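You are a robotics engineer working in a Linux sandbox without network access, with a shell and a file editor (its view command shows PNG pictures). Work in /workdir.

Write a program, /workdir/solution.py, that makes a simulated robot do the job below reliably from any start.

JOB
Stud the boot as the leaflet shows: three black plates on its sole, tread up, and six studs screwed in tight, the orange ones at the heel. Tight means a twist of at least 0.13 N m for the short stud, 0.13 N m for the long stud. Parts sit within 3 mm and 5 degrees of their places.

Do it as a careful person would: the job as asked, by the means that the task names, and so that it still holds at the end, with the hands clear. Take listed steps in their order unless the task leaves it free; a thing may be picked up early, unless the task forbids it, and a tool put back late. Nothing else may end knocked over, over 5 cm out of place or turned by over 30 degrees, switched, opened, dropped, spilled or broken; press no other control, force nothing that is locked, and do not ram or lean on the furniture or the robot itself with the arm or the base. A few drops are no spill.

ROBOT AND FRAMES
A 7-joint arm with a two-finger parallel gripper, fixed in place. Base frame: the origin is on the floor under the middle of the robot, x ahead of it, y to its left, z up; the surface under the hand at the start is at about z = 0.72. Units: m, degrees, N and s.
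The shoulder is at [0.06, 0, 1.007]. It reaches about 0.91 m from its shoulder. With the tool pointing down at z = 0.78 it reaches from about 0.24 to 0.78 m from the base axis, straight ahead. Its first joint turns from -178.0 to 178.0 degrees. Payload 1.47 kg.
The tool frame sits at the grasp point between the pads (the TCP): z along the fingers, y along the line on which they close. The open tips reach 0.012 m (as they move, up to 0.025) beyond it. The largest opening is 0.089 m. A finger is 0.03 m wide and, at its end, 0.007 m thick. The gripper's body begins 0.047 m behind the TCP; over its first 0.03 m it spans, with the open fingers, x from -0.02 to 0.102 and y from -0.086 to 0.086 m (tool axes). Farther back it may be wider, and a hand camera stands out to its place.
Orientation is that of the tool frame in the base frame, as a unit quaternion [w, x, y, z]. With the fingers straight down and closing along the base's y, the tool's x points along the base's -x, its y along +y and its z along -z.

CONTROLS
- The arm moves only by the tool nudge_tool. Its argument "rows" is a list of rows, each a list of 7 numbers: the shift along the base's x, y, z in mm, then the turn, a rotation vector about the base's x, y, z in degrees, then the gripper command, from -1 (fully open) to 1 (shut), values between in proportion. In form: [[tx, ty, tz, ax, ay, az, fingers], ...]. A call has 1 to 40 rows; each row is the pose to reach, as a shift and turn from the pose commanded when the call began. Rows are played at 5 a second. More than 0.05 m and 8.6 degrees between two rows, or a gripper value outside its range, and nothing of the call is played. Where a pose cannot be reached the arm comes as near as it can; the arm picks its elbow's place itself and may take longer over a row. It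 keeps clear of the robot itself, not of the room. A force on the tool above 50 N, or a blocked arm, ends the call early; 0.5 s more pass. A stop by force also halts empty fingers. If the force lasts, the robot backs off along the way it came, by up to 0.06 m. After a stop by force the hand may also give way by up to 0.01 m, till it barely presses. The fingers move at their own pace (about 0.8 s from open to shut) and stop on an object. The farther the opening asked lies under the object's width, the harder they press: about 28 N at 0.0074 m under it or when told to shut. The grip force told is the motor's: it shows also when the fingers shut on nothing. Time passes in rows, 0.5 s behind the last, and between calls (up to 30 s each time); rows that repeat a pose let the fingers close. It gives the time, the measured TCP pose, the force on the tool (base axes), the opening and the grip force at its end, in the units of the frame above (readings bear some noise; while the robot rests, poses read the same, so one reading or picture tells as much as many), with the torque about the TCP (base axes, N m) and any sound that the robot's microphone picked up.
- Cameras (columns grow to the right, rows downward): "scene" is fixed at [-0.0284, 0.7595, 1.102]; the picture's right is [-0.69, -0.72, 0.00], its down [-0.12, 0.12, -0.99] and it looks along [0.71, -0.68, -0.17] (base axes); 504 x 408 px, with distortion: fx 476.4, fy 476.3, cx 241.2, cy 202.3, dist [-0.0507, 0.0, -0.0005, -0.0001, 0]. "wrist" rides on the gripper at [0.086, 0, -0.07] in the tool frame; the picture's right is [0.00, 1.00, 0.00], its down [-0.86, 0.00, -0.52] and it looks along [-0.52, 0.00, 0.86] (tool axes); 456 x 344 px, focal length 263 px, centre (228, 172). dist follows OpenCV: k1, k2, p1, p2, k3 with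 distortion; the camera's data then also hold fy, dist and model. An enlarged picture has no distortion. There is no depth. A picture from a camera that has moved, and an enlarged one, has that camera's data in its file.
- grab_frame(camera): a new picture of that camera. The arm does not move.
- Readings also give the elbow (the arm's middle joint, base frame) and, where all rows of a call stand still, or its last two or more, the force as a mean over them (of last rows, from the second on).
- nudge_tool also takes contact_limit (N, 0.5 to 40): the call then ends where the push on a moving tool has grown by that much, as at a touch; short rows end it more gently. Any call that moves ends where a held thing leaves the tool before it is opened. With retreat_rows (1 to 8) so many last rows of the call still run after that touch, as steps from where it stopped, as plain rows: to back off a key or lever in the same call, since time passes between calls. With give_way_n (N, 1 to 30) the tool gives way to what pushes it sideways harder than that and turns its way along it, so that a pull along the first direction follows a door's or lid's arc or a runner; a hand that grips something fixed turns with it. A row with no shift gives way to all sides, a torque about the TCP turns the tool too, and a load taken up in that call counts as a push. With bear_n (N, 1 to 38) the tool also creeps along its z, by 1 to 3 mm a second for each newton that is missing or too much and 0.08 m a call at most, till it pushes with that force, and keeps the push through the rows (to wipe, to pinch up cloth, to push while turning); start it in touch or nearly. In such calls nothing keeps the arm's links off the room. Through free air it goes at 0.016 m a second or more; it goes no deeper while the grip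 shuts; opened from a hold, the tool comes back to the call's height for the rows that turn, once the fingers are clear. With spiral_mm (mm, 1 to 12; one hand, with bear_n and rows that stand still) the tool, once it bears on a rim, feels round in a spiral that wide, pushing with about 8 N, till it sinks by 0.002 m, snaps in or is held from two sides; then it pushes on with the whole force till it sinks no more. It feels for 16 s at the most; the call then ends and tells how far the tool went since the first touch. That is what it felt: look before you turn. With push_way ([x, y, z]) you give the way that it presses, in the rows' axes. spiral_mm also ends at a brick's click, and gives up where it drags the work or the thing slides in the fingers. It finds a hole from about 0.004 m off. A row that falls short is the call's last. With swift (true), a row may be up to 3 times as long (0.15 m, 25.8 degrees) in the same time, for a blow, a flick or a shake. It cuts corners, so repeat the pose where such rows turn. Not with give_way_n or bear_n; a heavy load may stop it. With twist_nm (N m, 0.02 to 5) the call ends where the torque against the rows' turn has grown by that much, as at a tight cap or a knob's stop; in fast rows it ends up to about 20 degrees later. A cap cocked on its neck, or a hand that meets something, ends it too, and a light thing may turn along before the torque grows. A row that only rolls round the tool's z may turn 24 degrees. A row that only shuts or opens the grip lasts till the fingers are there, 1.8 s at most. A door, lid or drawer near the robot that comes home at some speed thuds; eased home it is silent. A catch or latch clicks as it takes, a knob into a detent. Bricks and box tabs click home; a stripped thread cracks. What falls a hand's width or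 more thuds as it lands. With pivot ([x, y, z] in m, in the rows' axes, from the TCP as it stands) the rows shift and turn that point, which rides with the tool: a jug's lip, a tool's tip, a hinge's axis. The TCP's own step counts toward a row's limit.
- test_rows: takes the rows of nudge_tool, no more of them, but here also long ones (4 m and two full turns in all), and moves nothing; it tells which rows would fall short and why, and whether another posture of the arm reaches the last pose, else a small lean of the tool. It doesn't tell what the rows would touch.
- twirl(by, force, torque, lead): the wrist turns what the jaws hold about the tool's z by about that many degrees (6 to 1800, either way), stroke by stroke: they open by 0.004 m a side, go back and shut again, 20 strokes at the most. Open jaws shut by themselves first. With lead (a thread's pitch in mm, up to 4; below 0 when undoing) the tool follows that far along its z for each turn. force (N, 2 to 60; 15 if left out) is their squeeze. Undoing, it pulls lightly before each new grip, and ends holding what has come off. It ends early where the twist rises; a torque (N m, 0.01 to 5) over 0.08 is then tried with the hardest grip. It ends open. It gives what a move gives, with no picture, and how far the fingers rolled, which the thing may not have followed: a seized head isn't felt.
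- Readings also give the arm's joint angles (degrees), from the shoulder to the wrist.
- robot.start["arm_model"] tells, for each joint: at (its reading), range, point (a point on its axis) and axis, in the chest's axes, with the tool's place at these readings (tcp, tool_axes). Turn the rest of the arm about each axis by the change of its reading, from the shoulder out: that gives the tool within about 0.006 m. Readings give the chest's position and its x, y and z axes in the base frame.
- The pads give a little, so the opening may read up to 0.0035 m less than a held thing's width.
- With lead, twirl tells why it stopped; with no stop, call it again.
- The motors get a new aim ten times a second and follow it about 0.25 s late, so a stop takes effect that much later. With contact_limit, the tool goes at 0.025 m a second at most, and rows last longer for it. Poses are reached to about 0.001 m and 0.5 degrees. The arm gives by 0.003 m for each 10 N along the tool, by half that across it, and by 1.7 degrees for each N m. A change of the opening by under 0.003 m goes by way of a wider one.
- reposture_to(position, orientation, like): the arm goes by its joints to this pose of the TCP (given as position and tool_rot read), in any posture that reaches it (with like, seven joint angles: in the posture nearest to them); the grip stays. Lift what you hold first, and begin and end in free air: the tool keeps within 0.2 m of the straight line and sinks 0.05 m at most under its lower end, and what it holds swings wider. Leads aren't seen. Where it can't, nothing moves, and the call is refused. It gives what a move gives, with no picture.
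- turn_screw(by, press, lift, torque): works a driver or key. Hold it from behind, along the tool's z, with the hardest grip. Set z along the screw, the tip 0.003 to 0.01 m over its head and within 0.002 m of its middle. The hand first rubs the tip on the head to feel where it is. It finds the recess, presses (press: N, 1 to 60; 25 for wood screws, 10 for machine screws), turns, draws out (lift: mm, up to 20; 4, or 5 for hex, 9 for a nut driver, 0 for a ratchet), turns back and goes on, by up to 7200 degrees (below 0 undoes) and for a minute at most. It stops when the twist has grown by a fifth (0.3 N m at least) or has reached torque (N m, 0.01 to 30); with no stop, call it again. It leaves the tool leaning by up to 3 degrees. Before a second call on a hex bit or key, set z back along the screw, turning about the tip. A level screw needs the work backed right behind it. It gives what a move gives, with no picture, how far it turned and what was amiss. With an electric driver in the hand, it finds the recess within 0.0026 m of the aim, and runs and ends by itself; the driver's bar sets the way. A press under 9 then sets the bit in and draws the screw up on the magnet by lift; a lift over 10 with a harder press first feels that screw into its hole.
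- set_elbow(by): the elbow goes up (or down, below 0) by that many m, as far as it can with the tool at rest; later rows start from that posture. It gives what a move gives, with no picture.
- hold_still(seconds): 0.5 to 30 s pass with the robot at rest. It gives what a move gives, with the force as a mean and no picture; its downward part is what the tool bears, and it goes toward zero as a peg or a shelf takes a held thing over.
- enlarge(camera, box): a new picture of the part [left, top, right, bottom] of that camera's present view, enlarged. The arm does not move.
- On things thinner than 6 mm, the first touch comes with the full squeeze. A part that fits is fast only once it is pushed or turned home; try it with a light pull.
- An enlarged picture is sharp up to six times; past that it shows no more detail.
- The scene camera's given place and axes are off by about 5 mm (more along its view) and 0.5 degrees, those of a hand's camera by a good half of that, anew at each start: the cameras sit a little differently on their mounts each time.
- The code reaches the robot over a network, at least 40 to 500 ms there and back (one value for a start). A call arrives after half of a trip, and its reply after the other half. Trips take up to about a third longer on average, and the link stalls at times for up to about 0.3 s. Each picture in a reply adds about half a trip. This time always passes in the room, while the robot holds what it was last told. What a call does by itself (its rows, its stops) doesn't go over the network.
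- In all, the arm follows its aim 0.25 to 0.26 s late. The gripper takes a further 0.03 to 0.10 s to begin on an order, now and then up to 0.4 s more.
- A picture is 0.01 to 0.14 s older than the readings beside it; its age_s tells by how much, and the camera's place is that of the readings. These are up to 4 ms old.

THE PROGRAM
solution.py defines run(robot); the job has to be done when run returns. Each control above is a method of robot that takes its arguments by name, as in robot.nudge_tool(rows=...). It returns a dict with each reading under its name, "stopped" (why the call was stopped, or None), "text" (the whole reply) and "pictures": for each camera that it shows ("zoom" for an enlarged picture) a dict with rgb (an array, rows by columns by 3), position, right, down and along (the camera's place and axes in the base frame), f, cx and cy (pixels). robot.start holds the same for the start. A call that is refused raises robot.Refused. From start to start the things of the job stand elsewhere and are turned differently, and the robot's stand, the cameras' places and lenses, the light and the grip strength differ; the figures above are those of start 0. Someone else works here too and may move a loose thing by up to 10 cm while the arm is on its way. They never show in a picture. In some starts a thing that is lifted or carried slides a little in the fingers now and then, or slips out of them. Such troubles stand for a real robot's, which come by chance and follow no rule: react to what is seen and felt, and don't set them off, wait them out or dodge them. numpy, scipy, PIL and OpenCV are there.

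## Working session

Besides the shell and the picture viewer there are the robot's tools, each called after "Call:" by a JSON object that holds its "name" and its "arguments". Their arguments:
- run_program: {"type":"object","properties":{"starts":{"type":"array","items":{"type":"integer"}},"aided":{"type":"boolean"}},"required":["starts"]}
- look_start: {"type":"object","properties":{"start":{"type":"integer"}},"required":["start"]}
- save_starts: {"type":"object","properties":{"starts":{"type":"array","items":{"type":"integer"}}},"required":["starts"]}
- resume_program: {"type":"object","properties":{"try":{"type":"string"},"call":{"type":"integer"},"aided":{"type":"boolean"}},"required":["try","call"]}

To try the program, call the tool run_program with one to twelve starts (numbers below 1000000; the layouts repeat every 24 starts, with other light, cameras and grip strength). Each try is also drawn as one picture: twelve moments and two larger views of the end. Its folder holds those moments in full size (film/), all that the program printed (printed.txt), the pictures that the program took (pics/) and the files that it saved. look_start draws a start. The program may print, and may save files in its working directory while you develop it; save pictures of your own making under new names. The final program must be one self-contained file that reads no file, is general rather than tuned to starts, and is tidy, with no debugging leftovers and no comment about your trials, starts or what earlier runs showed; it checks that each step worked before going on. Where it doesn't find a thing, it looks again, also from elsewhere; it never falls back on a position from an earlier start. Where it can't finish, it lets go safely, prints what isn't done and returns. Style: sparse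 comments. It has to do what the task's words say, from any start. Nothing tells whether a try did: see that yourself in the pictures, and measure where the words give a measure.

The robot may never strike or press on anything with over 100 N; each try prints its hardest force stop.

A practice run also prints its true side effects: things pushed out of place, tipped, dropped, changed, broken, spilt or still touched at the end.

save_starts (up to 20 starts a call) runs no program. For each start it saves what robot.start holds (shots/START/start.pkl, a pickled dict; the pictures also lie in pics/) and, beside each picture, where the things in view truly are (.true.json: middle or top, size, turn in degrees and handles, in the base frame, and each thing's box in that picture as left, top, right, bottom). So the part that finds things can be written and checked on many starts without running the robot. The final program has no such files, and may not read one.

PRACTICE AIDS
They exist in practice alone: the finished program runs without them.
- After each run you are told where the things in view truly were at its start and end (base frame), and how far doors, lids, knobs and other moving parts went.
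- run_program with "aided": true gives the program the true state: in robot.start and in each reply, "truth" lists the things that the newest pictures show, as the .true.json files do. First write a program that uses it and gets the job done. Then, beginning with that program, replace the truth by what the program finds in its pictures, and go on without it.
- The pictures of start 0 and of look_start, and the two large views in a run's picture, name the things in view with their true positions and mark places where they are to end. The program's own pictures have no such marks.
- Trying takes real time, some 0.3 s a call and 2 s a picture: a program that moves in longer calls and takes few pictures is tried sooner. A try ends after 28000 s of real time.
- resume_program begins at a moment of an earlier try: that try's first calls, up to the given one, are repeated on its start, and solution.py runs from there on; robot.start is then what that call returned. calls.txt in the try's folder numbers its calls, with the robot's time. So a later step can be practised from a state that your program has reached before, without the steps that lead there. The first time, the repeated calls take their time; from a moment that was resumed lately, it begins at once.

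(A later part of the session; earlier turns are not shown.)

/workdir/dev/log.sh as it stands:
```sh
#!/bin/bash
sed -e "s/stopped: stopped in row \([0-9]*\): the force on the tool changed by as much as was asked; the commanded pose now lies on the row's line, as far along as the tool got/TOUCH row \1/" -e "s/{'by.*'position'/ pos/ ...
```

View /workdir/start0/pics/000_scene.png

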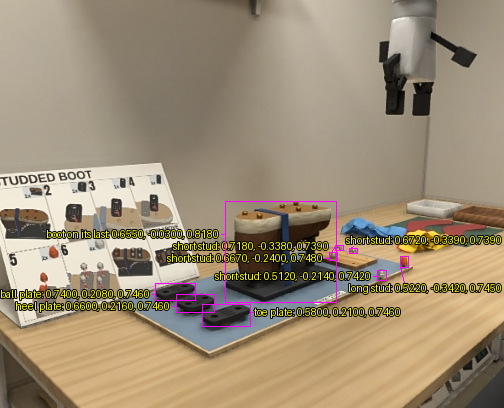

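```bash
cd /workdir; bash dev/log.sh runs/012_start0 | tail -n +231; echo; bash dev/log.sh runs/013_start0 | cut -c1-260 | tail -70; cat runs/013_start0/printed.txt | grep -i "spiral\|thread" | cut -c1-500
```

```text
[ 1284 #83] stopped: the twist at the wrist rose to the torque asked for [-0.5, 0.0, 0.0]
[ 1284 #83] twirl pos: [0.6795, -0.0481, 0.934], rolled: 11.0, 'strokes': 2}
[ 1284 #84] stud [-0. 0. 0.7] [62.47 0.69]
[ 1288 #85] stud [-0. -0. 0.6] [63.34 0.67]
[ 1288 #85] grasp short stud t90 [ 62.1 -308.1 19.5] cost 12.9 w20 play 4.5 slant 105 lean 15 [-24. 61. 0. 51. -15. 60. 63.]
[ 1296 #86] inspect [ 62.1 -308.1 19.5] ('short stud', 90, [ 62.3, -308.2, 19.5]), -98)
[ 1296 #86] grasp short stud t90 [ 62.3 -308.2 19.5] cost 11.8 w20 play 4.5 slant 105 lean 15 [-24. 62. 0. 50. -15. 60. 63.]
[ 1308 #86] settle 4 [-0.2 -0.4 -0.1] 0.29
[ 1310 #86] at grasp [ 0. -0.3 0.1]
[ 1312 #86] width 0.0197
[ 1315 #87] in hand [ 0.2 -0. 0. ] [-0. 0.3 -0.1] [62.35 0.73] 0.0197
[ 1315 #87] carry lay_down [-211.2 -324.3 30.2] 15 [-41. 22. 2. 121. -26. 33. 87.]
[ 1321 #88] in hand [0. 0. 0.] [ 0. 0.3 -0.2] [61.03 0.72] 0.0197
[ 1321 #88] carry lay_down [-211.2 -324.3 30.2] 14 [-41. 22. 2. 121. -26. 33. 87.]
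[ 1332 #88] settle 4 [-0.9 0.2 -0.3] 0.18
[ 1334 #88] TOUCH row 5 [0.9, 0.3, -0.1]
[ 1339 #89] inspect [-210.4 -319.9 8.3] ('short stud', 90, [-210.5, -319.8, 8.5]), 53)
[ 1339 #89] grasp short stud t90 [-210.5 -319.8 8.5] cost 8.3 w20 play 4.5 slant 95 lean 5 [-42. 22. 1. 118. -8. 38. 69.]
[ 1345 #90] inspect [-210.5 -319.8 8.5] ('short stud', 90, [-210.5, -319.8, 8.5]), -26)
[ 1345 #90] grasp short stud t90 [-210.5 -319.8 8.5] cost 7.8 w20 play 4.5 slant 90 lean 0 [-43. 23. -0. 115. 0. 41. 62.]
[ 1360 #90] settle 4 [-0.2 0.8 -0. ] 0.28
[ 1361 #90] at grasp [ 0.1 -0. -0.6]
[ 1363 #90] width 0.0197
[ 1366 #91] in hand [ 0.3 -0. 0. ] [-0. -0.1 0.1] [56.04 0.68] 0.0197
[ 1366 #91] carry stand_in_hole [ -58.1 -223.7 45.9] 74 [ -48. 57. -0. 79. 66. 90. -139.]
[ 1376 #92] in hand [-0.1 -0. 0. ] [-0. 0. 0.1] [69.07 0.77] 0.0197
[ 1376 #92] carry stand_in_hole [ -58.1 -223.7 45.9] 74 [ -48. 57. -0. 79. 66. 90. -139.]
[ 1388 #92] settle 4 [-0.5 -0.5 -0.4] 0.53
[ 1389 #92] lowered [ 0.2 0.3 -0.6] [-0.1, 0.1, 0.2]
[ 1394 #93] inspect [ -48.6 -207.5 30.3] ('short stud', 0, [ -49.7, -208.9, 28. ]), 58)
[ 1394 #93] grasp short stud t0 [ -49.7 -208.9 28. ] cost 2.5 w17 play 4.5 slant 0 lean 0 [-25. 34. -0. 95. 0. 51. -53.]
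[ 1404 #94] inspect [ -49.7 -208.9 28. ] ('short stud', 0, [ -49.6, -209.4, 28. ]), -1)
[ 1404 #94] grasp short stud t0 [ -49.6 -209.4 28. ] cost 1.3 w17 play 4.5 slant 0 lean 0 [-25. 34. -0. 95. 0. 51. -54.]
[ 1418 #94] settle 4 [ 0.5 -0.2 0.2] 0.11
[ 1419 #94] at grasp [ 0.2 -0.5 -0. ]
[ 1420 #94] width 0.0168
[ 1424 #95] in hand [-0.3 0. 0. ] [ 0. 0. -0.2] [48.52 0.71] 0.0168
[ 1424 #95] carry screw [-30.4 -68.5 218.9] 0 [-10. 20. 0. 91. -0. 69. -1.]
[ 1432 #96] in hand [ 0. -0. 0.] [ 0. 0. -0.1] [54.27 0.76] 0.0168
[ 1432 #96] carry screw [-30.4 -68.6 219. ] 0 [-10. 20. 0. 91. -0. 69. -1.]
[ 1443 #96] settle 4 [ 0.2 -0.2 -0.6] 0.2
[ 1445 #96] TOUCH row 5 [-0.1, -0.4, 0.2]
[ 1445 #96] touch [-0.1 0.1 -0. ] [-0.1, -0.4, 0.2]
[ 1494 #96] twirl pos: [0.6244, -0.0984, 0.9368], rolled: 900.0, 'strokes': 6}
[ 1494 #97] stud [-0. -0.1 2.8] [67.32 0.72]
[ 1562 #97] twirl pos: [0.625, -0.0982, 0.9336], rolled: 900.0, 'strokes': 7}
[ 1562 #98] stud [-0. 0. 0.5] [57. 0.66]
[ 1574 #98] stopped: the twist at the wrist rose to the torque asked for [0.2, 0.7, 0.8]
[ 1574 #98] twirl pos: [0.6252, -0.0984, 0.9336], rolled: 2.0, 'strokes': 2}
[ 1574 #99] stud [-0. -0. 0.6] [63.35 0.7 ]
[ 1578 #100] stud [-0. -0. 0.7] [64.36 0.68]
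[ 1583 #102] inspect [ 85.2 208.4 19. ] None
[ 1583 #103] inspect [ 87.2 238.4 19. ] None
[ 1583 #104] inspect [ 71.2 -57.6 19. ] None
[ 1583 #105] inspect [ 63.2 -121.6 19. ] None
[ 1583 #106] inspect [ 65.2 118.4 19. ] None
[ 1583 #107] inspect [ -50.8 -275.6 19. ] None
[ 1583 #108] inspect [ 73.2 -211.6 19. ] None
[ 1583 #109] inspect [ 73.2 -275.6 19. ] None
[ 1583 #110] inspect [ 11.2 -275.6 19. ] None
[ 1583 #111] inspect [ 83.2 260.4 19. ] None
[ 1583 #112] inspect [ 69.2 -21.6 19. ] None
[ 1583 #113] inspect [ 91.2 -189.6 19. ] None
[ 1610 #115] inspect [-124.9 -265.1 19. ] ('short stud', 90, [-118.4, -273.2, 19.5]), -103)
[ 1610 #115] grasp short stud t90 [-118.4 -273.2 19.5] cost 9.2 w20 play 4.5 slant 85 lean 5 [ -31. 25. 0. 113. -4. 38. -147.]
[ 1620 #115] posture off [-44. -9. -1. 131. -68. -10. -38.] [-45.1 -8.8 -0.2 129.3 -75.8 -10. -30.5]
[ 1624 #116] inspect [-118.4 -273.2 19.5] ('short stud', 90, [-118. , -273. , 19.5]), -88)
[ 1624 #116] grasp short stud t90 [-118. -273. 19.5] cost 7.7 w20 play 4.5 slant 85 lean 5 [ -31. 25. 0. 113. -4. 38. -148.]
[ 1637 #116] settle 4 [ 0.3 -0.2 0.2] 0.21
[ 1638 #116] at grasp [ 0. -0.4 0.2]
[ 1640 #116] width 0.0196
[ 1643 #117] in hand [ 0.3 -0. 0. ] [-0. 0.4 -0.1] [62.75 0.71] 0.0196
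[ 1643 #117] carry stand_in_hole [ -57.8 -223.2 45.9] 74 [ -48. 57. -0. 79. 66. 90. -139.]
[ 1650 #118] in hand [-0.1 0. -0. ] [-0. -0.3 -0.1] [68.34 0.75] 0.0196
[ 1650 #118] carry stand_in_hole [ -57.8 -223.2 45.9] 74 [ -48. 57. -0. 79. 66. 90. -139.]
[ 1661 #118] settle 4 [-0.5 0.6 -0. ] 0.06
[ 1663 #118] TOUCH row 6 [0.2, 0.0, -0.1]
[ 1663 #118] lowered [ 0.4 -0.4 0.1] [0.2, 0.0, -0.1]
[ 1668 #119] inspect [ -49. -209. 29.8] ('short stud', 0, [ -49.3, -209.1, 28. ]), 1)
[ 1668 #119] grasp short stud t0 [ -49.3 -209.1 28. ] cost 2.6 w17 play 4.5 slant 0 lean 0 [-25. 34. -0. 95. 0. 51. 4.]
[ 1679 #120] inspect [ -49.3 -209.1 28. ] ('short stud', 0, [ -49.7, -209.7, 28. ]), 0)
[ 1679 #120] grasp short stud t0 [ -49.7 -209.7 28. ] cost 1.3 w17 play 4.5 slant 0 lean 0 [-25. 34. -0. 95. 0. 51. 5.]
[ 1692 #120] settle 4 [-0.3 -0.5 -0.1] 0.38
[ 1693 #120] at grasp [-0.1 -0.5 -0.1]
[ 1695 #120] width 0.0172
[ 1698 #121] in hand [ 0.2 -0. 0. ] [ 0. -0.1 -0.1] [55.12 0.77] 0.0167
[ 1698 #121] carry screw [ 25.5 -68.5 218.8] 0 [-9. 32. 0. 72. -0. 76. -1.]
[ 1707 #122] in hand [-1.2 -0. 2.7] [-0. 0.5 -0. ] [55.03 0.73] 0.0167
[ 1707 #122] carry stand_in_hole [ -49. -210.8 53.6] 0 [-25. 35. -0. 94. 0. 51. 5.]
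[ 1713 #123] in hand [0. 0. 0.] [ 0. -0.1 -0. ] [55.58 0.74] 0.0167
[ 1713 #123] carry stand_in_hole [ -49. -210.8 53.6] 0 [-25. 35. -0. 94. 0. 51. 5.]
[ 1725 #123] settle 4 [-0.6 -0.4 0.3] 0.41
[ 1727 #123] lowered [-0.4 0.3 -0.9] [0.5, -0.4, 1.2]
[ 1732 #124] inspect [ -50.6 -209.8 27.1] ('short stud', 0, [ -50.7, -210.4, 28. ]), -1)
[ 1732 #124] grasp short stud t0 [ -50.7 -210.4 28. ] cost 1.3 w17 play 4.5 slant 0 lean 0 [-25. 34. -0. 95. 0. 51. 5.]
[ 1739 #125] inspect [ -50.7 -210.4 28. ] ('short stud', 0, [ -50.5, -210.2, 28. ]), -1)
[ 1739 #125] grasp short stud t0 [ -50.5 -210.2 28. ] cost 1.3 w17 play 4.5 slant 0 lean 0 [-25. 34. -0. 95. 0. 51. 5.]
[ 1753 #125] settle 4 [ 0.6 0. -0.4] 0.4
[ 1754 #125] at grasp [-0.2 -0.7 -0.4]
[ 1756 #125] width 0.0166
[ 1759 #126] in hand [ 0.1 -0. 0. ] [ 0. -0.2 -0.1] [53.31 0.77] 0.0166
[ 1759 #126] carry screw [ 25.6 -68.5 218.5] 0 [-9. 33. 0. 72. -0. 76. -1.]
[ 1765 #127] in hand [-1.2 -0. 2.5] [ 0. 0.7 -0. ] [49.69 0.71] 0.0166
[ 1765 #127] carry stand_in_hole [ -48.8 -210.9 53.1] 0 [-25. 35. -0. 94. 0. 51. 5.]
[ 1774 #128] in hand [-0. 0. 0.] [ 0. -0.2 -0.1] [56.3 0.75] 0.0166
[ 1774 #128] carry stand_in_hole [ -48.8 -210.9 53.1] 0 [-25. 35. -0. 94. 0. 51. 5.]
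[ 1786 #128] settle 4 [0.1 0.1 0.3] 0.17
[ 1788 #128] lowered [-0.4 0.6 -0.6] [-0.1, 0.2, -0.6]
[ 1793 #129] inspect [ -50.6 -209.5 27.5] ('short stud', 0, [ -50.1, -209.9, 28. ]), -1)
[ 1793 #129] grasp short stud t0 [ -50.1 -209.9 28. ] cost 1.3 w17 play 4.5 slant 0 lean 0 [-25. 34. -0. 95. 0. 51. 5.]
[ 1800 #130] inspect [ -50.1 -209.9 28. ] ('short stud', 0, [ -49.7, -210.1, 28. ]), -1)
[ 1800 #130] grasp short stud t0 [ -49.7 -210.1 28. ] cost 1.3 w17 play 4.5 slant 0 lean 0 [-25. 34. -0. 95. 0. 51. 5.]
[ 1810 #130] settle 2 [ 0. -0. -0.] 0.13
[ 1811 #130] at grasp [-0.6 -0.6 -0.1]
[ 1813 #130] width 0.0168
[ 1816 #131] in hand [-0.4 -0. 0. ] [ 0. -0.1 -0.2] [50.35 0.73] 0.0168
[ 1816 #131] carry screw [ 25.6 -68.6 218.8] 0 [-9. 33. 0. 72. -0. 76. -1.]
[ 1824 #132] in hand [ 0. -0. 0.] [0. 0.1 0.1] [47.22 0.71] 0.0168
[ 1824 #132] carry screw [ 25.6 -68.6 218.8] 0 [-9. 33. 0. 72. -0. 76. -1.]
[ 1835 #132] settle 4 [ 0.4 -0.1 -0.6] 0.64
[ 1837 #132] TOUCH row 4 [-0.7, 0.1, 0.6]
[ 1837 #132] touch [ 0.1 -0.2 0.1] [-0.7, 0.1, 0.6]
[ 1895 #132] twirl pos: [0.6811, -0.098, 0.9359], rolled: 900.0, 'strokes': 7}
[ 1895 #133] stud [0. 0.1 3. ] [62.41 0.69]
[ 1954 #133] twirl pos: [0.6811, -0.0979, 0.9331], rolled: 900.0, 'strokes': 7}
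[ 1954 #134] stud [-0. -0.1 0.5] [66.08 0.71]
[ 1966 #134] stopped: the twist at the wrist rose to the torque asked for [0.0, -0.2, -0.2]
[ 1966 #134] twirl pos: [0.6813, -0.0983, 0.9331], rolled: 2.0, 'strokes': 2}
[ 1966 #135] stud [-0. -0.1 0.4] [61.47 0.68]
[ 1970 #136] stud [-0. -0.1 0.5] [61.14 0.66]
The boot is studded.

[ 152 #26] (3, 6, 3) from [-1.7 0.4 8.2] -> [-2.1 -0.7 -1.2] [-1.0, 0.7, -0.1]
[ 155 #27] in hand [-0. 0. 0.] [-0. -0. -0.2] [58.83 0.77] 0.0168
[ 161 #27] TOUCH row 4 [-0.9, -0.5, -0.2]
[ 161 #27] (3, 6, 3) from [0.4 1.8 7.9] -> [-0. 2. 4.4] [-0.9, -0.5, -0.2]
[ 166 #27] stopped: stopped in row 3: it sank and bears again, or is held from two sides; the commanded pose is now the measured one [1.0, -0.8, 1.5]
[ 166 #27] spiral -> [-2.8 -0. -2. ] 4.8 ft_force: [1.0, -0.8, 1.5] | mean force: [-0.6, 0.1, 5.05] | the tool went since the first touch: [-0.0036, -0.0015, -0.0064] | s
[ 169 #28] in hand [-0. 0. 0.] [ 0. -0.1 0. ] [58.93 0.77] 0.0168
[ 175 #28] TOUCH row 5 [-0.5, 0.3, -0.5]
[ 175 #28] (3, 6, 3) from [ 1.7 -1.7 7.3] -> [ 2.4 -1.4 4.4] [-0.5, 0.3, -0.5]
[ 183 #28] stopped: stopped in row 3: it sank and bears again, or is held from two sides; the commanded pose is now the measured one [0.6, -0.3, 0.7]
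[ 183 #28] spiral -> [-1.4 0.9 -2.1] 8.4 ft_force: [0.6, -0.3, 0.7] | mean force: [-0.58, -0.17, 5.4] | the tool went since the first touch: [-0.0042, 0.0025, -0.0065] | 
[ 187 #29] in hand [-0. 0. 0.] [-0. -0.2 -0. ] [58.43 0.76] 0.0168
[ 196 #30] in hand [ 0.8 0. -0. ] [0. 0. 0.] [53.5 0.72] 0.0168
[ 203 #30] TOUCH row 7 [-0.2, -0.5, 0.7]
[ 203 #30] touch (0, 0) [-0.3 -0. -0.9] [-0.001 -0.0002 0.0296]
[ 230 #30] twirl pos: [0.6336, 0.0726, 0.9382], rolled: 400.0, 'strokes': 4}
[ 230 #30] ft_force: [0.6, -0.5, 0.6] | mean force: [-0.04, -0.11, 0.28] | fingers rolled: 400.0 | strokes: 4
[ 230 #31] stud [0.1 0.1 4.3] [72.64 0.75]
[ 253 #31] stopped: it has come off its thread and is still held [0.7, -0.6, -0.3]
[ 253 #31] twirl pos: [0.6335, 0.073, 0.9439], rolled: -410.0, 'strokes': 3}
[ 253 #31] ft_force: [0.7, -0.6, -0.3] | fingers rolled: -410.0 | strokes: 3 | stopped: it has come off its thread and is still held
[ 259 #32] in hand [-1.9 -0.2 2.9] [-0.1 0.3 30.6] [53.74 0.72] 0.0167
[ 265 #32] TOUCH row 5 [-3.6, -0.8, 0.0]
[ 265 #32] touch (1, 0) [-1.1 0.1 -2.4] [-0.0019 -0.0002 0.0308]
[ 284 #32] twirl pos: [0.6352, 0.0727, 0.9381], rolled: 400.0, 'strokes': 3}
[ 284 #32] ft_force: [-0.4, 0.3, -0.2] | mean force: [0.16, 0.19, -0.64] | fingers rolled: 400.0 | strokes: 3
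[ 284 #33] stud [-0. 0.1 3.8] [73.66 0.75]
[ 320 #33] stopped: it has come off its thread and is still held [0.3, -0.1, 0.2]
[ 320 #33] twirl pos: [0.6348, 0.0728, 0.9441], rolled: -560.0, 'strokes': 4}
[ 320 #33] ft_force: [0.3, -0.1, 0.2] | fingers rolled: -560.0 | strokes: 4 | stopped: it has come off its thread and is still held
[ 326 #34] in hand [ 0.4 -0.1 -0. ] [-0. -0.2 28.4] [44.27 0.67] 0.0169
[ 332 #34] TOUCH row 5 [5.4, 0.8, 0.0]
[ 332 #34] touch (0, 1.2) [0.9 0.6 0.2] [ 0.0004 -0.0001 0.028 ]
[ 351 #34] twirl pos: [0.6337, 0.0729, 0.9374], rolled: 400.0, 'strokes': 3}
[ 351 #34] ft_force: [1.4, 0.1, 0.4] | mean force: [-0.07, 0.14, 0.04] | fingers rolled: 400.0 | strokes: 3
[ 351 #35] stud [-0. 0.2 3.8] [59.93 0.64]
[ 387 #35] stopped: it has come off its thread and is still held [-1.2, -0.4, -1.0]
[ 387 #35] twirl pos: [0.6337, 0.0723, 0.9443], rolled: -560.0, 'strokes': 4}
[ 387 #35] ft_force: [-1.2, -0.4, -1.0] | fingers rolled: -560.0 | strokes: 4 | stopped: it has come off its thread and is still held
[ 393 #36] in hand [ 0.1 -0.1 -0. ] [-0.1 -0.5 30.4] [44.61 0.67] 0.0167
[ 398 #36] TOUCH row 3 [1.0, -0.5, 0.6]
[ 398 #36] touch (-1.6, 0) [-0.8 -0.2 0.1] [ 0.0001 -0.0001 0.028 ]
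[ 417 #36] twirl pos: [0.6336, 0.0732, 0.9375], rolled: 400.0, 'strokes': 3}
[ 417 #36] ft_force: [0.1, 0.2, -0.7] | mean force: [0.68, 0.38, -0.44] | fingers rolled: 400.0 | strokes: 3
[ 417 #37] stud [-0. 0.1 4.9] [71.55 0.74]
[ 454 #37] stopped: it has come off its thread and is still held [0.2, -0.8, 0.1]
[ 454 #37] twirl pos: [0.6333, 0.072, 0.9442], rolled: -560.0, 'strokes': 4}
[ 454 #37] ft_force: [0.2, -0.8, 0.1] | fingers rolled: -560.0 | strokes: 4 | stopped: it has come off its thread and is still held
[ 459 #38] in hand [-2.3 -0.1 2.4] [-0.5 -0.5 30.5] [55.5 0.72] 0.0168
[ 466 #38] touch (0, -2) [-0.5 -2. -1.8] [-0.0023 -0.0001 0.0303]
[ 486 #38] twirl pos: [0.6372, 0.0707, 0.9378], rolled: 400.0, 'strokes': 3}
[ 486 #38] ft_force: [-0.8, -0.9, 0.0] | mean force: [0.35, 0.31, -0.08] | fingers rolled: 400.0 | strokes: 3
[ 486 #39] stud [-0. -0. 5.] [-20. 0.18]
[ 489 #39] stopped: the jaws are shut, and hold nothing [0.2, 0.6, 0.3]
[ 489 #39] twirl pos: [0.6371, 0.0707, 0.9385], rolled: 0.0, 'strokes': 0}
[ 489 #39] ft_force: [0.2, 0.6, 0.3] | mean force: [-0.09, 0.28, 0.59] | fingers rolled: 0.0 | strokes: 0 | stopped: the jaws are shut, and hold nothing
Traceback (most recent call last):
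 File "solution.py", line 1533, in run
 job.held.grip = Pose(np.[0, 0, tip_reach(0.017) + 0.003]), np.diag([1., -1, -1])); job.feel_grip()
 ~~~~~~~~~~~~~^^
 File "solution.py", line 1279, in feel_grip
 self.check_hold()
 ~~~~~~~~~~~~~~~^^
 File "solution.py", line 1235, in check_hold
 raise Failed(f"the {shape.name} slipped out")
<run_path>.Failed: the long stud slipped out
[   143 #25]      spiral -> [-1.9  0.2 -1.8] 5.1 ft_force: [0.0, 0.1, 0.0] | mean force: [-0.57, 0.47, 4.93] | the tool went since the first touch: [-0.0039, 0.0005, -0.0064] | stopped in row 3: it sank and bears again, or is held from two sides; the commanded pose is now the measured one
[   166 #27]      spiral -> [-2.8 -0.  -2. ] 4.8 ft_force: [1.0, -0.8, 1.5] | mean force: [-0.6, 0.1, 5.05] | the tool went since the first touch: [-0.0036, -0.0015, -0.0064] | stopped in row 3: it sank and bears again, or is held from two sides; the commanded pose is now the measured one
[   183 #28]      spiral -> [-1.4  0.9 -2.1] 8.4 ft_force: [0.6, -0.3, 0.7] | mean force: [-0.58, -0.17, 5.4] | the tool went since the first touch: [-0.0042, 0.0025, -0.0065] | stopped in row 3: it sank and bears again, or is held from two sides; the commanded pose is now the measured one
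[   253 #31]    stopped: it has come off its thread and is still held [0.7, -0.6, -0.3]
[   253 #31] ft_force: [0.7, -0.6, -0.3] | fingers rolled: -410.0 | strokes: 3 | stopped: it has come off its thread and is still held
[   320 #33]    stopped: it has come off its thread and is still held [0.3, -0.1, 0.2]
[   320 #33] ft_force: [0.3, -0.1, 0.2] | fingers rolled: -560.0 | strokes: 4 | stopped: it has come off its thread and is still held
[   387 #35]    stopped: it has come off its thread and is still held [-1.2, -0.4, -1.0]
[   387 #35] ft_force: [-1.2, -0.4, -1.0] | fingers rolled: -560.0 | strokes: 4 | stopped: it has come off its thread and is still held
[   454 #37]    stopped: it has come off its thread and is still held [0.2, -0.8, 0.1]
[   454 #37] ft_force: [0.2, -0.8, 0.1] | fingers rolled: -560.0 | strokes: 4 | stopped: it has come off its thread and is still held
```

```bash
cd /workdir; bash dev/log.sh runs/013_start8 | cut -c1-200 | tail -50; grep -i "spiral" runs/013_start8/printed.txt | cut -c1-420; echo; bash dev/log.sh runs/012_start8 | head -130 | tail -80; ls shots | head -30
```

```text
[ 40 #12] inspect [ 82.2 235.1 25. ] ('ball plate', 0, [ 85.5, 237.8, 25. ]), 90)
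[ 40 #13] inspect [ 8.2 243.1 25. ] ('heel plate', 0, [ 5.3, 244.5, 25. ]), 93)
[ 40 #14] inspect [-71.8 245.1 25. ] ('toe plate', 0, [-74.8, 239.9, 25. ]), 88)
[ 40 #14] grasp toe plate t0 [-74.8 239.9 25. ] cost 1.2 w38 play 4.5 slant 0 lean 0 [ 38. 30. 0. 102. -0. 48. 130.]
[ 51 #15] inspect [-74.8 239.9 25. ] ('toe plate', 0, [-75., 240., 25.]), 88)
[ 51 #15] grasp toe plate t0 [-75. 240. 25.] cost 0.0 w38 play 4.5 slant 0 lean 0 [ 38. 31. 0. 101. -0. 48. 130.]
[ 61 #15] settle 4 [-0.2 0.1 -0.4] 0.29
[ 62 #15] at grasp [-0.2 -0.1 -0.2]
[ 64 #15] width 0.0379
[ 66 #16] in hand [-0.4 -0.1 0. ] [-0.2 -0.7 -0.1] [195.2 0.91] 0.0379
[ 73 #17] in hand [-0. -0. -0.] [-0.2 0.1 0. ] [191.67 0.9 ] 0.0379
[ 79 #17] (10,) from [-0.8 -0.3 10.1] -> [ 0. 0.1 -0. ] [-2.2, -0.9, 3.3]
[ 82 #18] in hand [ 0.1 -0. -0. ] [-0.1 -0. 0. ] [169.77 0.83] 0.0379
[ 86 #18] TOUCH row 8 [-0.1, -0.1, -0.2]
[ 86 #18] (10,) from [ 0.5 0.1 10. ] -> [0.3 0.1 6.3] [-0.1, -0.1, -0.2]
[ 90 #19] in hand [ 0. 0. -0.] [-0.1 0. -0. ] [171.34 0.83] 0.0379
[ 94 #19] (10,) from [-0.8 0.1 10.6] -> [-0.2 0.2 0.3] [-0.2, 0.4, -0.5]
[ 97 #20] in hand [-0. 0. -0.] [-0.1 0. 0. ] [173.84 0.84] 0.0379
[ 102 #20] TOUCH row 8 [-0.8, -0.9, 0.6]
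[ 102 #20] (10,) from [-0.2 1. 10.3] -> [0. 0.3 7.1] [-0.8, -0.9, 0.6]
[ 105 #21] in hand [ 0.1 0. -0. ] [-0. -0. -0.] [174.08 0.84] 0.0379
[ 110 #21] (10,) from [-0.2 -0.7 9.9] -> [ 0.3 -0. -0.1] [-0.3, 0.2, 3.0]
[ 113 #22] in hand [-0. -0. -0.] [-0. 0.1 -0. ] [175.14 0.84] 0.0379
[ 118 #22] TOUCH row 4 [0.3, -0.3, -0.9]
[ 118 #22] (3, 8, 3) from [2. 0.4 9.8] -> [2.1 0.4 7.9] [0.3, -0.3, -0.9]
[ 123 #22] stopped: stopped in row 3: it sank and bears again, or is held from two sides; the commanded pose is now the measured one [0.0, -0.8, 0.9]
[ 123 #22] spiral -> [-0.5 0.5 -0.1] 5.2 ft_force: [0.0, -0.8, 0.9] | mean force: [-0.74, -0.87, 6.21] | the tool went since the first touch: [-0.0025, 0.0002, -0.0081] |
[ 126 #23] in hand [-0. -0. -0.] [-0. -0.1 -0. ] [174.4 0.84] 0.0379
[ 130 #23] TOUCH row 6 [1.2, -0.5, 0.8]
[ 130 #23] (3, 8, 3) from [-1.2 0.1 9.6] -> [-0.8 0.3 4.7] [1.2, -0.5, 0.8]
[ 148 #23] spiral -> [ 0.6 -0.3 -0.7] 17.8 ft_force: [-2.7, -0.4, 9.8] | mean force: [0.41, 0.36, 6.82] | the tool went since the first touch: [0.001, -0.0005, -0.0004]
[ 151 #24] in hand [-0.5 -0. -0.1] [ 0. -0.2 0.3] [170.64 0.83] 0.0379
[ 156 #24] TOUCH row 8 [-0.2, -0.4, 0.8]
[ 156 #24] (3, 8, 3) from [-0.3 2.5 15. ] -> [-0.3 2.6 7.8] [-0.2, -0.4, 0.8]
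[ 173 #24] spiral -> [2.4 3.3 7.6] 17.2 ft_force: [-3.8, -2.0, 8.6] | mean force: [-0.79, -0.9, 7.51] | the tool went since the first touch: [0.0026, 0.0007, -0.0001]
[ 176 #25] in hand [-0. 0. -0.1] [ 0. 0.1 -0.1] [173.54 0.84] 0.0379
[ 180 #25] TOUCH row 5 [-0.2, -0.1, 0.9]
[ 180 #25] (3, 8, 3) from [ 0.8 -1.5 9.9] -> [ 2.2 -2.3 7.8] [-0.2, -0.1, 0.9]
[ 189 #25] stopped: stopped in row 3: it sank and bears again, or is held from two sides; the commanded pose is now the measured one [0.7, 0.0, 1.3]
[ 189 #25] spiral -> [-0.7 0.1 -0.5] 8.8 ft_force: [0.7, 0.0, 1.3] | mean force: [-0.26, -1.08, 6.85] | the tool went since the first touch: [-0.003, 0.0021, -0.0083] | s
[ 192 #26] in hand [ 0. -0. -0.1] [-0. -0.3 -0.1] [171.41 0.83] 0.0379
[ 196 #26] TOUCH row 4 [0.1, -0.6, 0.5]
[ 196 #26] (3, 5, 2) from [0.7 1. 9.7] -> [0.3 0.7 7.3] [0.1, -0.6, 0.5]
[ 199 #26] stopped: stopped in row 3: it sank and bears again, or is held from two sides; the commanded pose is now the measured one [-0.3, 0.8, -0.2]
[ 199 #26] spiral -> [-0.1 -0.3 -0.3] 3.3 ft_force: [-0.3, 0.8, -0.2] | mean force: [-1.48, 0.29, 2.99] | the tool went since the first touch: [-0.0009, -0.0007, -0.0075]
[ 202 #27] in hand [ 0. 0. -0.] [-0. 0. -0.] [169.26 0.83] 0.0379
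[ 207 #27] TOUCH row 5 [-0.2, -1.0, -0.2]
[ 207 #27] (3, 5, 4) from [-2.1 -2.5 10.3] -> [-2. -2.4 7.5] [-0.2, -1.0, -0.2]
[ 222 #27] spiral -> [5.3 1.7 7.6] 15.8 ft_force: [-1.5, 3.0, 4.6] | mean force: [-0.19, 0.4, 4.54] | the tool went since the first touch: [0.0073, 0.0041, 0.0001]
[ 225 #28] in hand [ 0. -0. -0.] [-0. -0. -0.] [173.25 0.84] 0.0379
[   123 #22]      spiral -> [-0.5  0.5 -0.1] 5.2 ft_force: [0.0, -0.8, 0.9] | mean force: [-0.74, -0.87, 6.21] | the tool went since the first touch: [-0.0025, 0.0002, -0.0081] | stopped in row 3: it sank and bears again, or is held from two sides; the commanded pose is now the measured one
[   148 #23]      spiral -> [ 0.6 -0.3 -0.7] 17.8 ft_force: [-2.7, -0.4, 9.8] | mean force: [0.41, 0.36, 6.82] | the tool went since the first touch: [0.001, -0.0005, -0.0004]
[   173 #24]      spiral -> [2.4 3.3 7.6] 17.2 ft_force: [-3.8, -2.0, 8.6] | mean force: [-0.79, -0.9, 7.51] | the tool went since the first touch: [0.0026, 0.0007, -0.0001]
[   189 #25]      spiral -> [-0.7  0.1 -0.5] 8.8 ft_force: [0.7, 0.0, 1.3] | mean force: [-0.26, -1.08, 6.85] | the tool went since the first touch: [-0.003, 0.0021, -0.0083] | stopped in row 3: it sank and bears again, or is held from two sides; the commanded pose is now the measured one
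[   199 #26]      spiral -> [-0.1 -0.3 -0.3] 3.3 ft_force: [-0.3, 0.8, -0.2] | mean force: [-1.48, 0.29, 2.99] | the tool went since the first touch: [-0.0009, -0.0007, -0.0075] | stopped in row 3: it sank and bears again, or is held from two sides; the commanded pose is now the measured one
[   222 #27]      spiral -> [5.3 1.7 7.6] 15.8 ft_force: [-1.5, 3.0, 4.6] | mean force: [-0.19, 0.4, 4.54] | the tool went since the first touch: [0.0073, 0.0041, 0.0001]

[ 161 #22] TOUCH row 5 [0.1, -0.4, -0.8]
[ 165 #23] inspect [-209.8 160.2 4. ] ('ball plate', 0, [-210. , 159.8, 4. ]), 90)
[ 165 #23] grasp ball plate t0 [-210. 159.8 4. ] cost 0.3 w38 play 4.5 slant 5 lean 5 [ 41. 13. 1. 132. -6. 39. 136.]
[ 170 #24] inspect [-210. 159.8 4. ] ('ball plate', 0, [-210.1, 160. , 4. ]), 90)
[ 170 #24] grasp ball plate t0 [-210.1 160. 4. ] cost 0.3 w38 play 4.5 slant 5 lean 5 [ 41. 13. 1. 132. -6. 39. 136.]
[ 179 #24] settle 4 [-0.1 0.1 -0.3] 0.02
[ 180 #24] at grasp [0.2 0.2 0.6]
[ 182 #24] width 0.0381
[ 184 #25] in hand [-0. 0.1 0. ] [-0. -0. -0.1] [190.06 0.91] 0.0381
[ 184 #25] carry seat [ -2.4 -18. 204.1] 5 [ 11. 12. 0. 103. -1. 59. 12.]
[ 191 #26] in hand [-0.1 -0. 0. ] [-0.1 0.1 0. ] [182.29 0.88] 0.0381
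[ 191 #26] carry seat [ -2.3 -18.1 204.1] 5 [ 11. 12. 0. 103. -1. 59. 11.]
[ 200 #26] settle 4 [-0.5 0.3 -0.1] 0.12
[ 202 #26] TOUCH row 8 [-0.1, 0.2, 0.3]
[ 202 #26] lowered [-0.4 0.1 0.3] [-0.1, 0.2, 0.3]
[ 206 #27] seated? ball plate [-0.6 0.1 -0.5] [ 0. -0.1 -0.1] [221.77 0.87]
[ 206 #27] grasp toe plate t0 [-74.8 239.9 25. ] cost 1.2 w38 play 4.5 slant 0 lean 0 [ 37. 33. 0. 97. -0. 50. -51.]
[ 213 #28] inspect [-74.8 239.9 25. ] ('toe plate', 0, [-75. , 239.7, 25. ]), 88)
[ 213 #28] grasp toe plate t0 [-75. 239.7 25. ] cost 0.0 w38 play 4.5 slant 0 lean 0 [ 37. 33. -0. 97. 0. 50. -51.]
[ 218 #28] settle 0 [-0. -0.3 0. ] 0.34
[ 219 #28] at grasp [ 1. -0.8 0.2]
[ 221 #28] width 0.0379
[ 224 #29] in hand [-0.7 0. 0.1] [-0.2 -0.2 -0. ] [189.05 0.89] 0.0379
[ 224 #29] carry seat [ -2.8 -68.6 202.8] 0 [ 5. 14. -0. 100. 0. 66. 5.]
Trying again: the toe plate slipped out
[ 232 #31] inspect [91.3 13.8 25. ] None
[ 238 #31] posture off [ 25. -26. 0. 132. 76. -11. -62.] [ 24.4 -26.8 0.5 133.2 70. -10.3 -56. ]
[ 248 #34] inspect [ -83.4 -205.2 25. ] None
[ 255 #34] posture off [-29. -35. -0. 142. -73. -8. 58.] [-30.1 -35.9 1.1 143.4 -65.1 -8.6 51.1]
[ 266 #37] inspect [ 8.3 -182.2 25. ] None
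[ 266 #38] inspect [ 72.3 -38.2 25. ] None
[ 266 #39] inspect [ 24.3 -138.2 25. ] None
[ 274 #39] posture off [ 42. -1. 0. 123. -25. 32. 44.] [ 14.1 -1.6 28. 123.2 -23.6 32.2 42.9]
[ 279 #42] inspect [ 13.8 159.3 25. ] None
[ 285 #43] inspect [ -25. -125. 190.] None
[ 285 #44] inspect [-25. -75. 190.] ('toe plate', 0, [ -2.6, -61.4, 189. ]), -1)
[ 285 #44] grasp toe plate t0 [ -2.6 -61.4 189. ] cost 1.1 w38 play 4.5 slant 0 lean 0 [ 6. 14. 0. 97. -0. 69. 8.]
[ 291 #45] inspect [ -2.6 -61.4 189. ] None
[ 296 #47] inspect [91.6 17.4 25. ] None
[ 302 #47] posture off [ 25. -26. 0. 132. 76. -11. -62.] [ 26.2 -27. -1.2 133.9 67.6 -11.3 -54.5]
[ 312 #50] inspect [ -85.7 -206.5 25. ] None
[ 318 #50] posture off [-29. -35. -0. 142. -73. -8. 58.] [-30.2 -35.8 1. 143.2 -66.8 -9.1 52.4]
[ 330 #53] inspect [ 8.3 -179.4 25. ] None
[ 330 #54] inspect [ 72.3 -35.4 25. ] None
[ 330 #55] inspect [ 42.3 -299.4 25. ] None
[ 337 #55] posture off [ 42. -1. 0. 123. -25. 32. 44.] [ 13.6 -1.7 28.5 123.5 -23.6 31.7 43.1]
[ 342 #58] inspect [ 13.3 159.2 25. ] None
[ 348 #59] inspect [ -25. -125. 190.] None
[ 348 #60] inspect [-25. -75. 190.] ('toe plate', 1, [ -2. , -61.3, 189. ]), -1)
[ 348 #60] grasp toe plate t1 [ -2. -61.3 189. ] cost 1.1 w38 play 4.5 slant 0 lean 1 [ 6. 14. 0. 97. -1. 69. 8.]
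[ 354 #61] inspect [ -2. -61.3 189. ] None
[ 359 #63] inspect [90.9 14.5 25. ] None
[ 375 #66] inspect [ -83.9 -206.5 25. ] None
[ 393 #69] inspect [ 8.8 -183. 25. ] None
[ 397 #69] posture off [ 42. -1. 0. 123. -25. 32. 44.] [ 14.8 -1.5 27.5 123. -23.5 32.5 43.1]
[ 401 #72] inspect [ 14.4 157.7 25. ] None
[ 407 #73] inspect [ -25. -125. 190.] None
[ 407 #74] inspect [-25. -75. 190.] ('toe plate', 1, [ -2. , -61.3, 189. ]), -1)
[ 407 #74] grasp toe plate t1 [ -2. -61.3 189. ] cost 1.1 w38 play 4.5 slant 0 lean 1 [ 6. 14. 0. 97. -1. 69. 8.]
[ 413 #75] inspect [ -2. -61.3 189. ] None
[ 418 #77] inspect [91.7 16.4 25. ] None
[ 423 #77] posture off [ 25. -26. 0. 132. 75. -11. -62.] [ 26.9 -27. -1.6 133.9 66.7 -11.3 -53.7]
[ 433 #80] inspect [ -83.7 -204.3 25. ] None
[ 447 #81] posture off [-31. -23. 1. 129. -71. -9. 56.] [-30.7 -23. 1.1 130.8 -64.1 -8.7 49.3]
[ 451 #83] inspect [ 11.1 -183. 25. ] None
[ 455 #83] posture off [ 42. -1. 0. 123. -25. 32. 44.] [ 13.4 -1.8 28.8 123.4 -23.4 31.9 42.9]
[ 459 #86] inspect [ 15.1 156.3 25. ] None
[ 465 #87] inspect [ -25. -125. 190.] None
[ 465 #88] inspect [-25. -75. 190.] ('toe plate', 1, [ -2.7, -61.1, 189. ]), -1)
[ 465 #88] grasp toe plate t1 [ -2.7 -61.1 189. ] cost 1.1 w38 play 4.5 slant 0 lean 1 [ 6. 14. 0. 97. -1. 69. 7.]
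[ 471 #89] inspect [ -2.7 -61.1 189. ] None
[ 476 #91] inspect [91.3 15.1 25. ] None
[ 482 #91] posture off [ 26. -26. 0. 132. 76. -11. -62.] [ 25.6 -27.1 -0.5 133.9 67.4 -10.9 -53.9]
[ 492 #94] inspect [ -86.3 -208.2 25. ] None
[ 498 #94] posture off [-29. -35. -0. 142. -73. -8. 58.] [-28.7 -35.9 0.1 143.5 -65. -8.3 50.4]
[ 509 #97] inspect [ 8.7 -182.5 25. ] None
[ 513 #97] posture off [ 42. -1. 0. 123. -25. 32. 44.] [ 14. -1.6 28.4 123.2 -24.3 32.2 43.9]
[ 518 #100] inspect [ 14.5 157.4 25. ] None
[ 522 #101] inspect [ -25. -125. 190.] None
[ 522 #102] inspect [-25. -75. 190.] ('toe plate', 0, [ -2.6, -61.3, 189. ]), -1)
0
1
10
11
12
13
14
15
16
17
18
19
2
20
21
22
23
3
4
5
6
7
8
9
```

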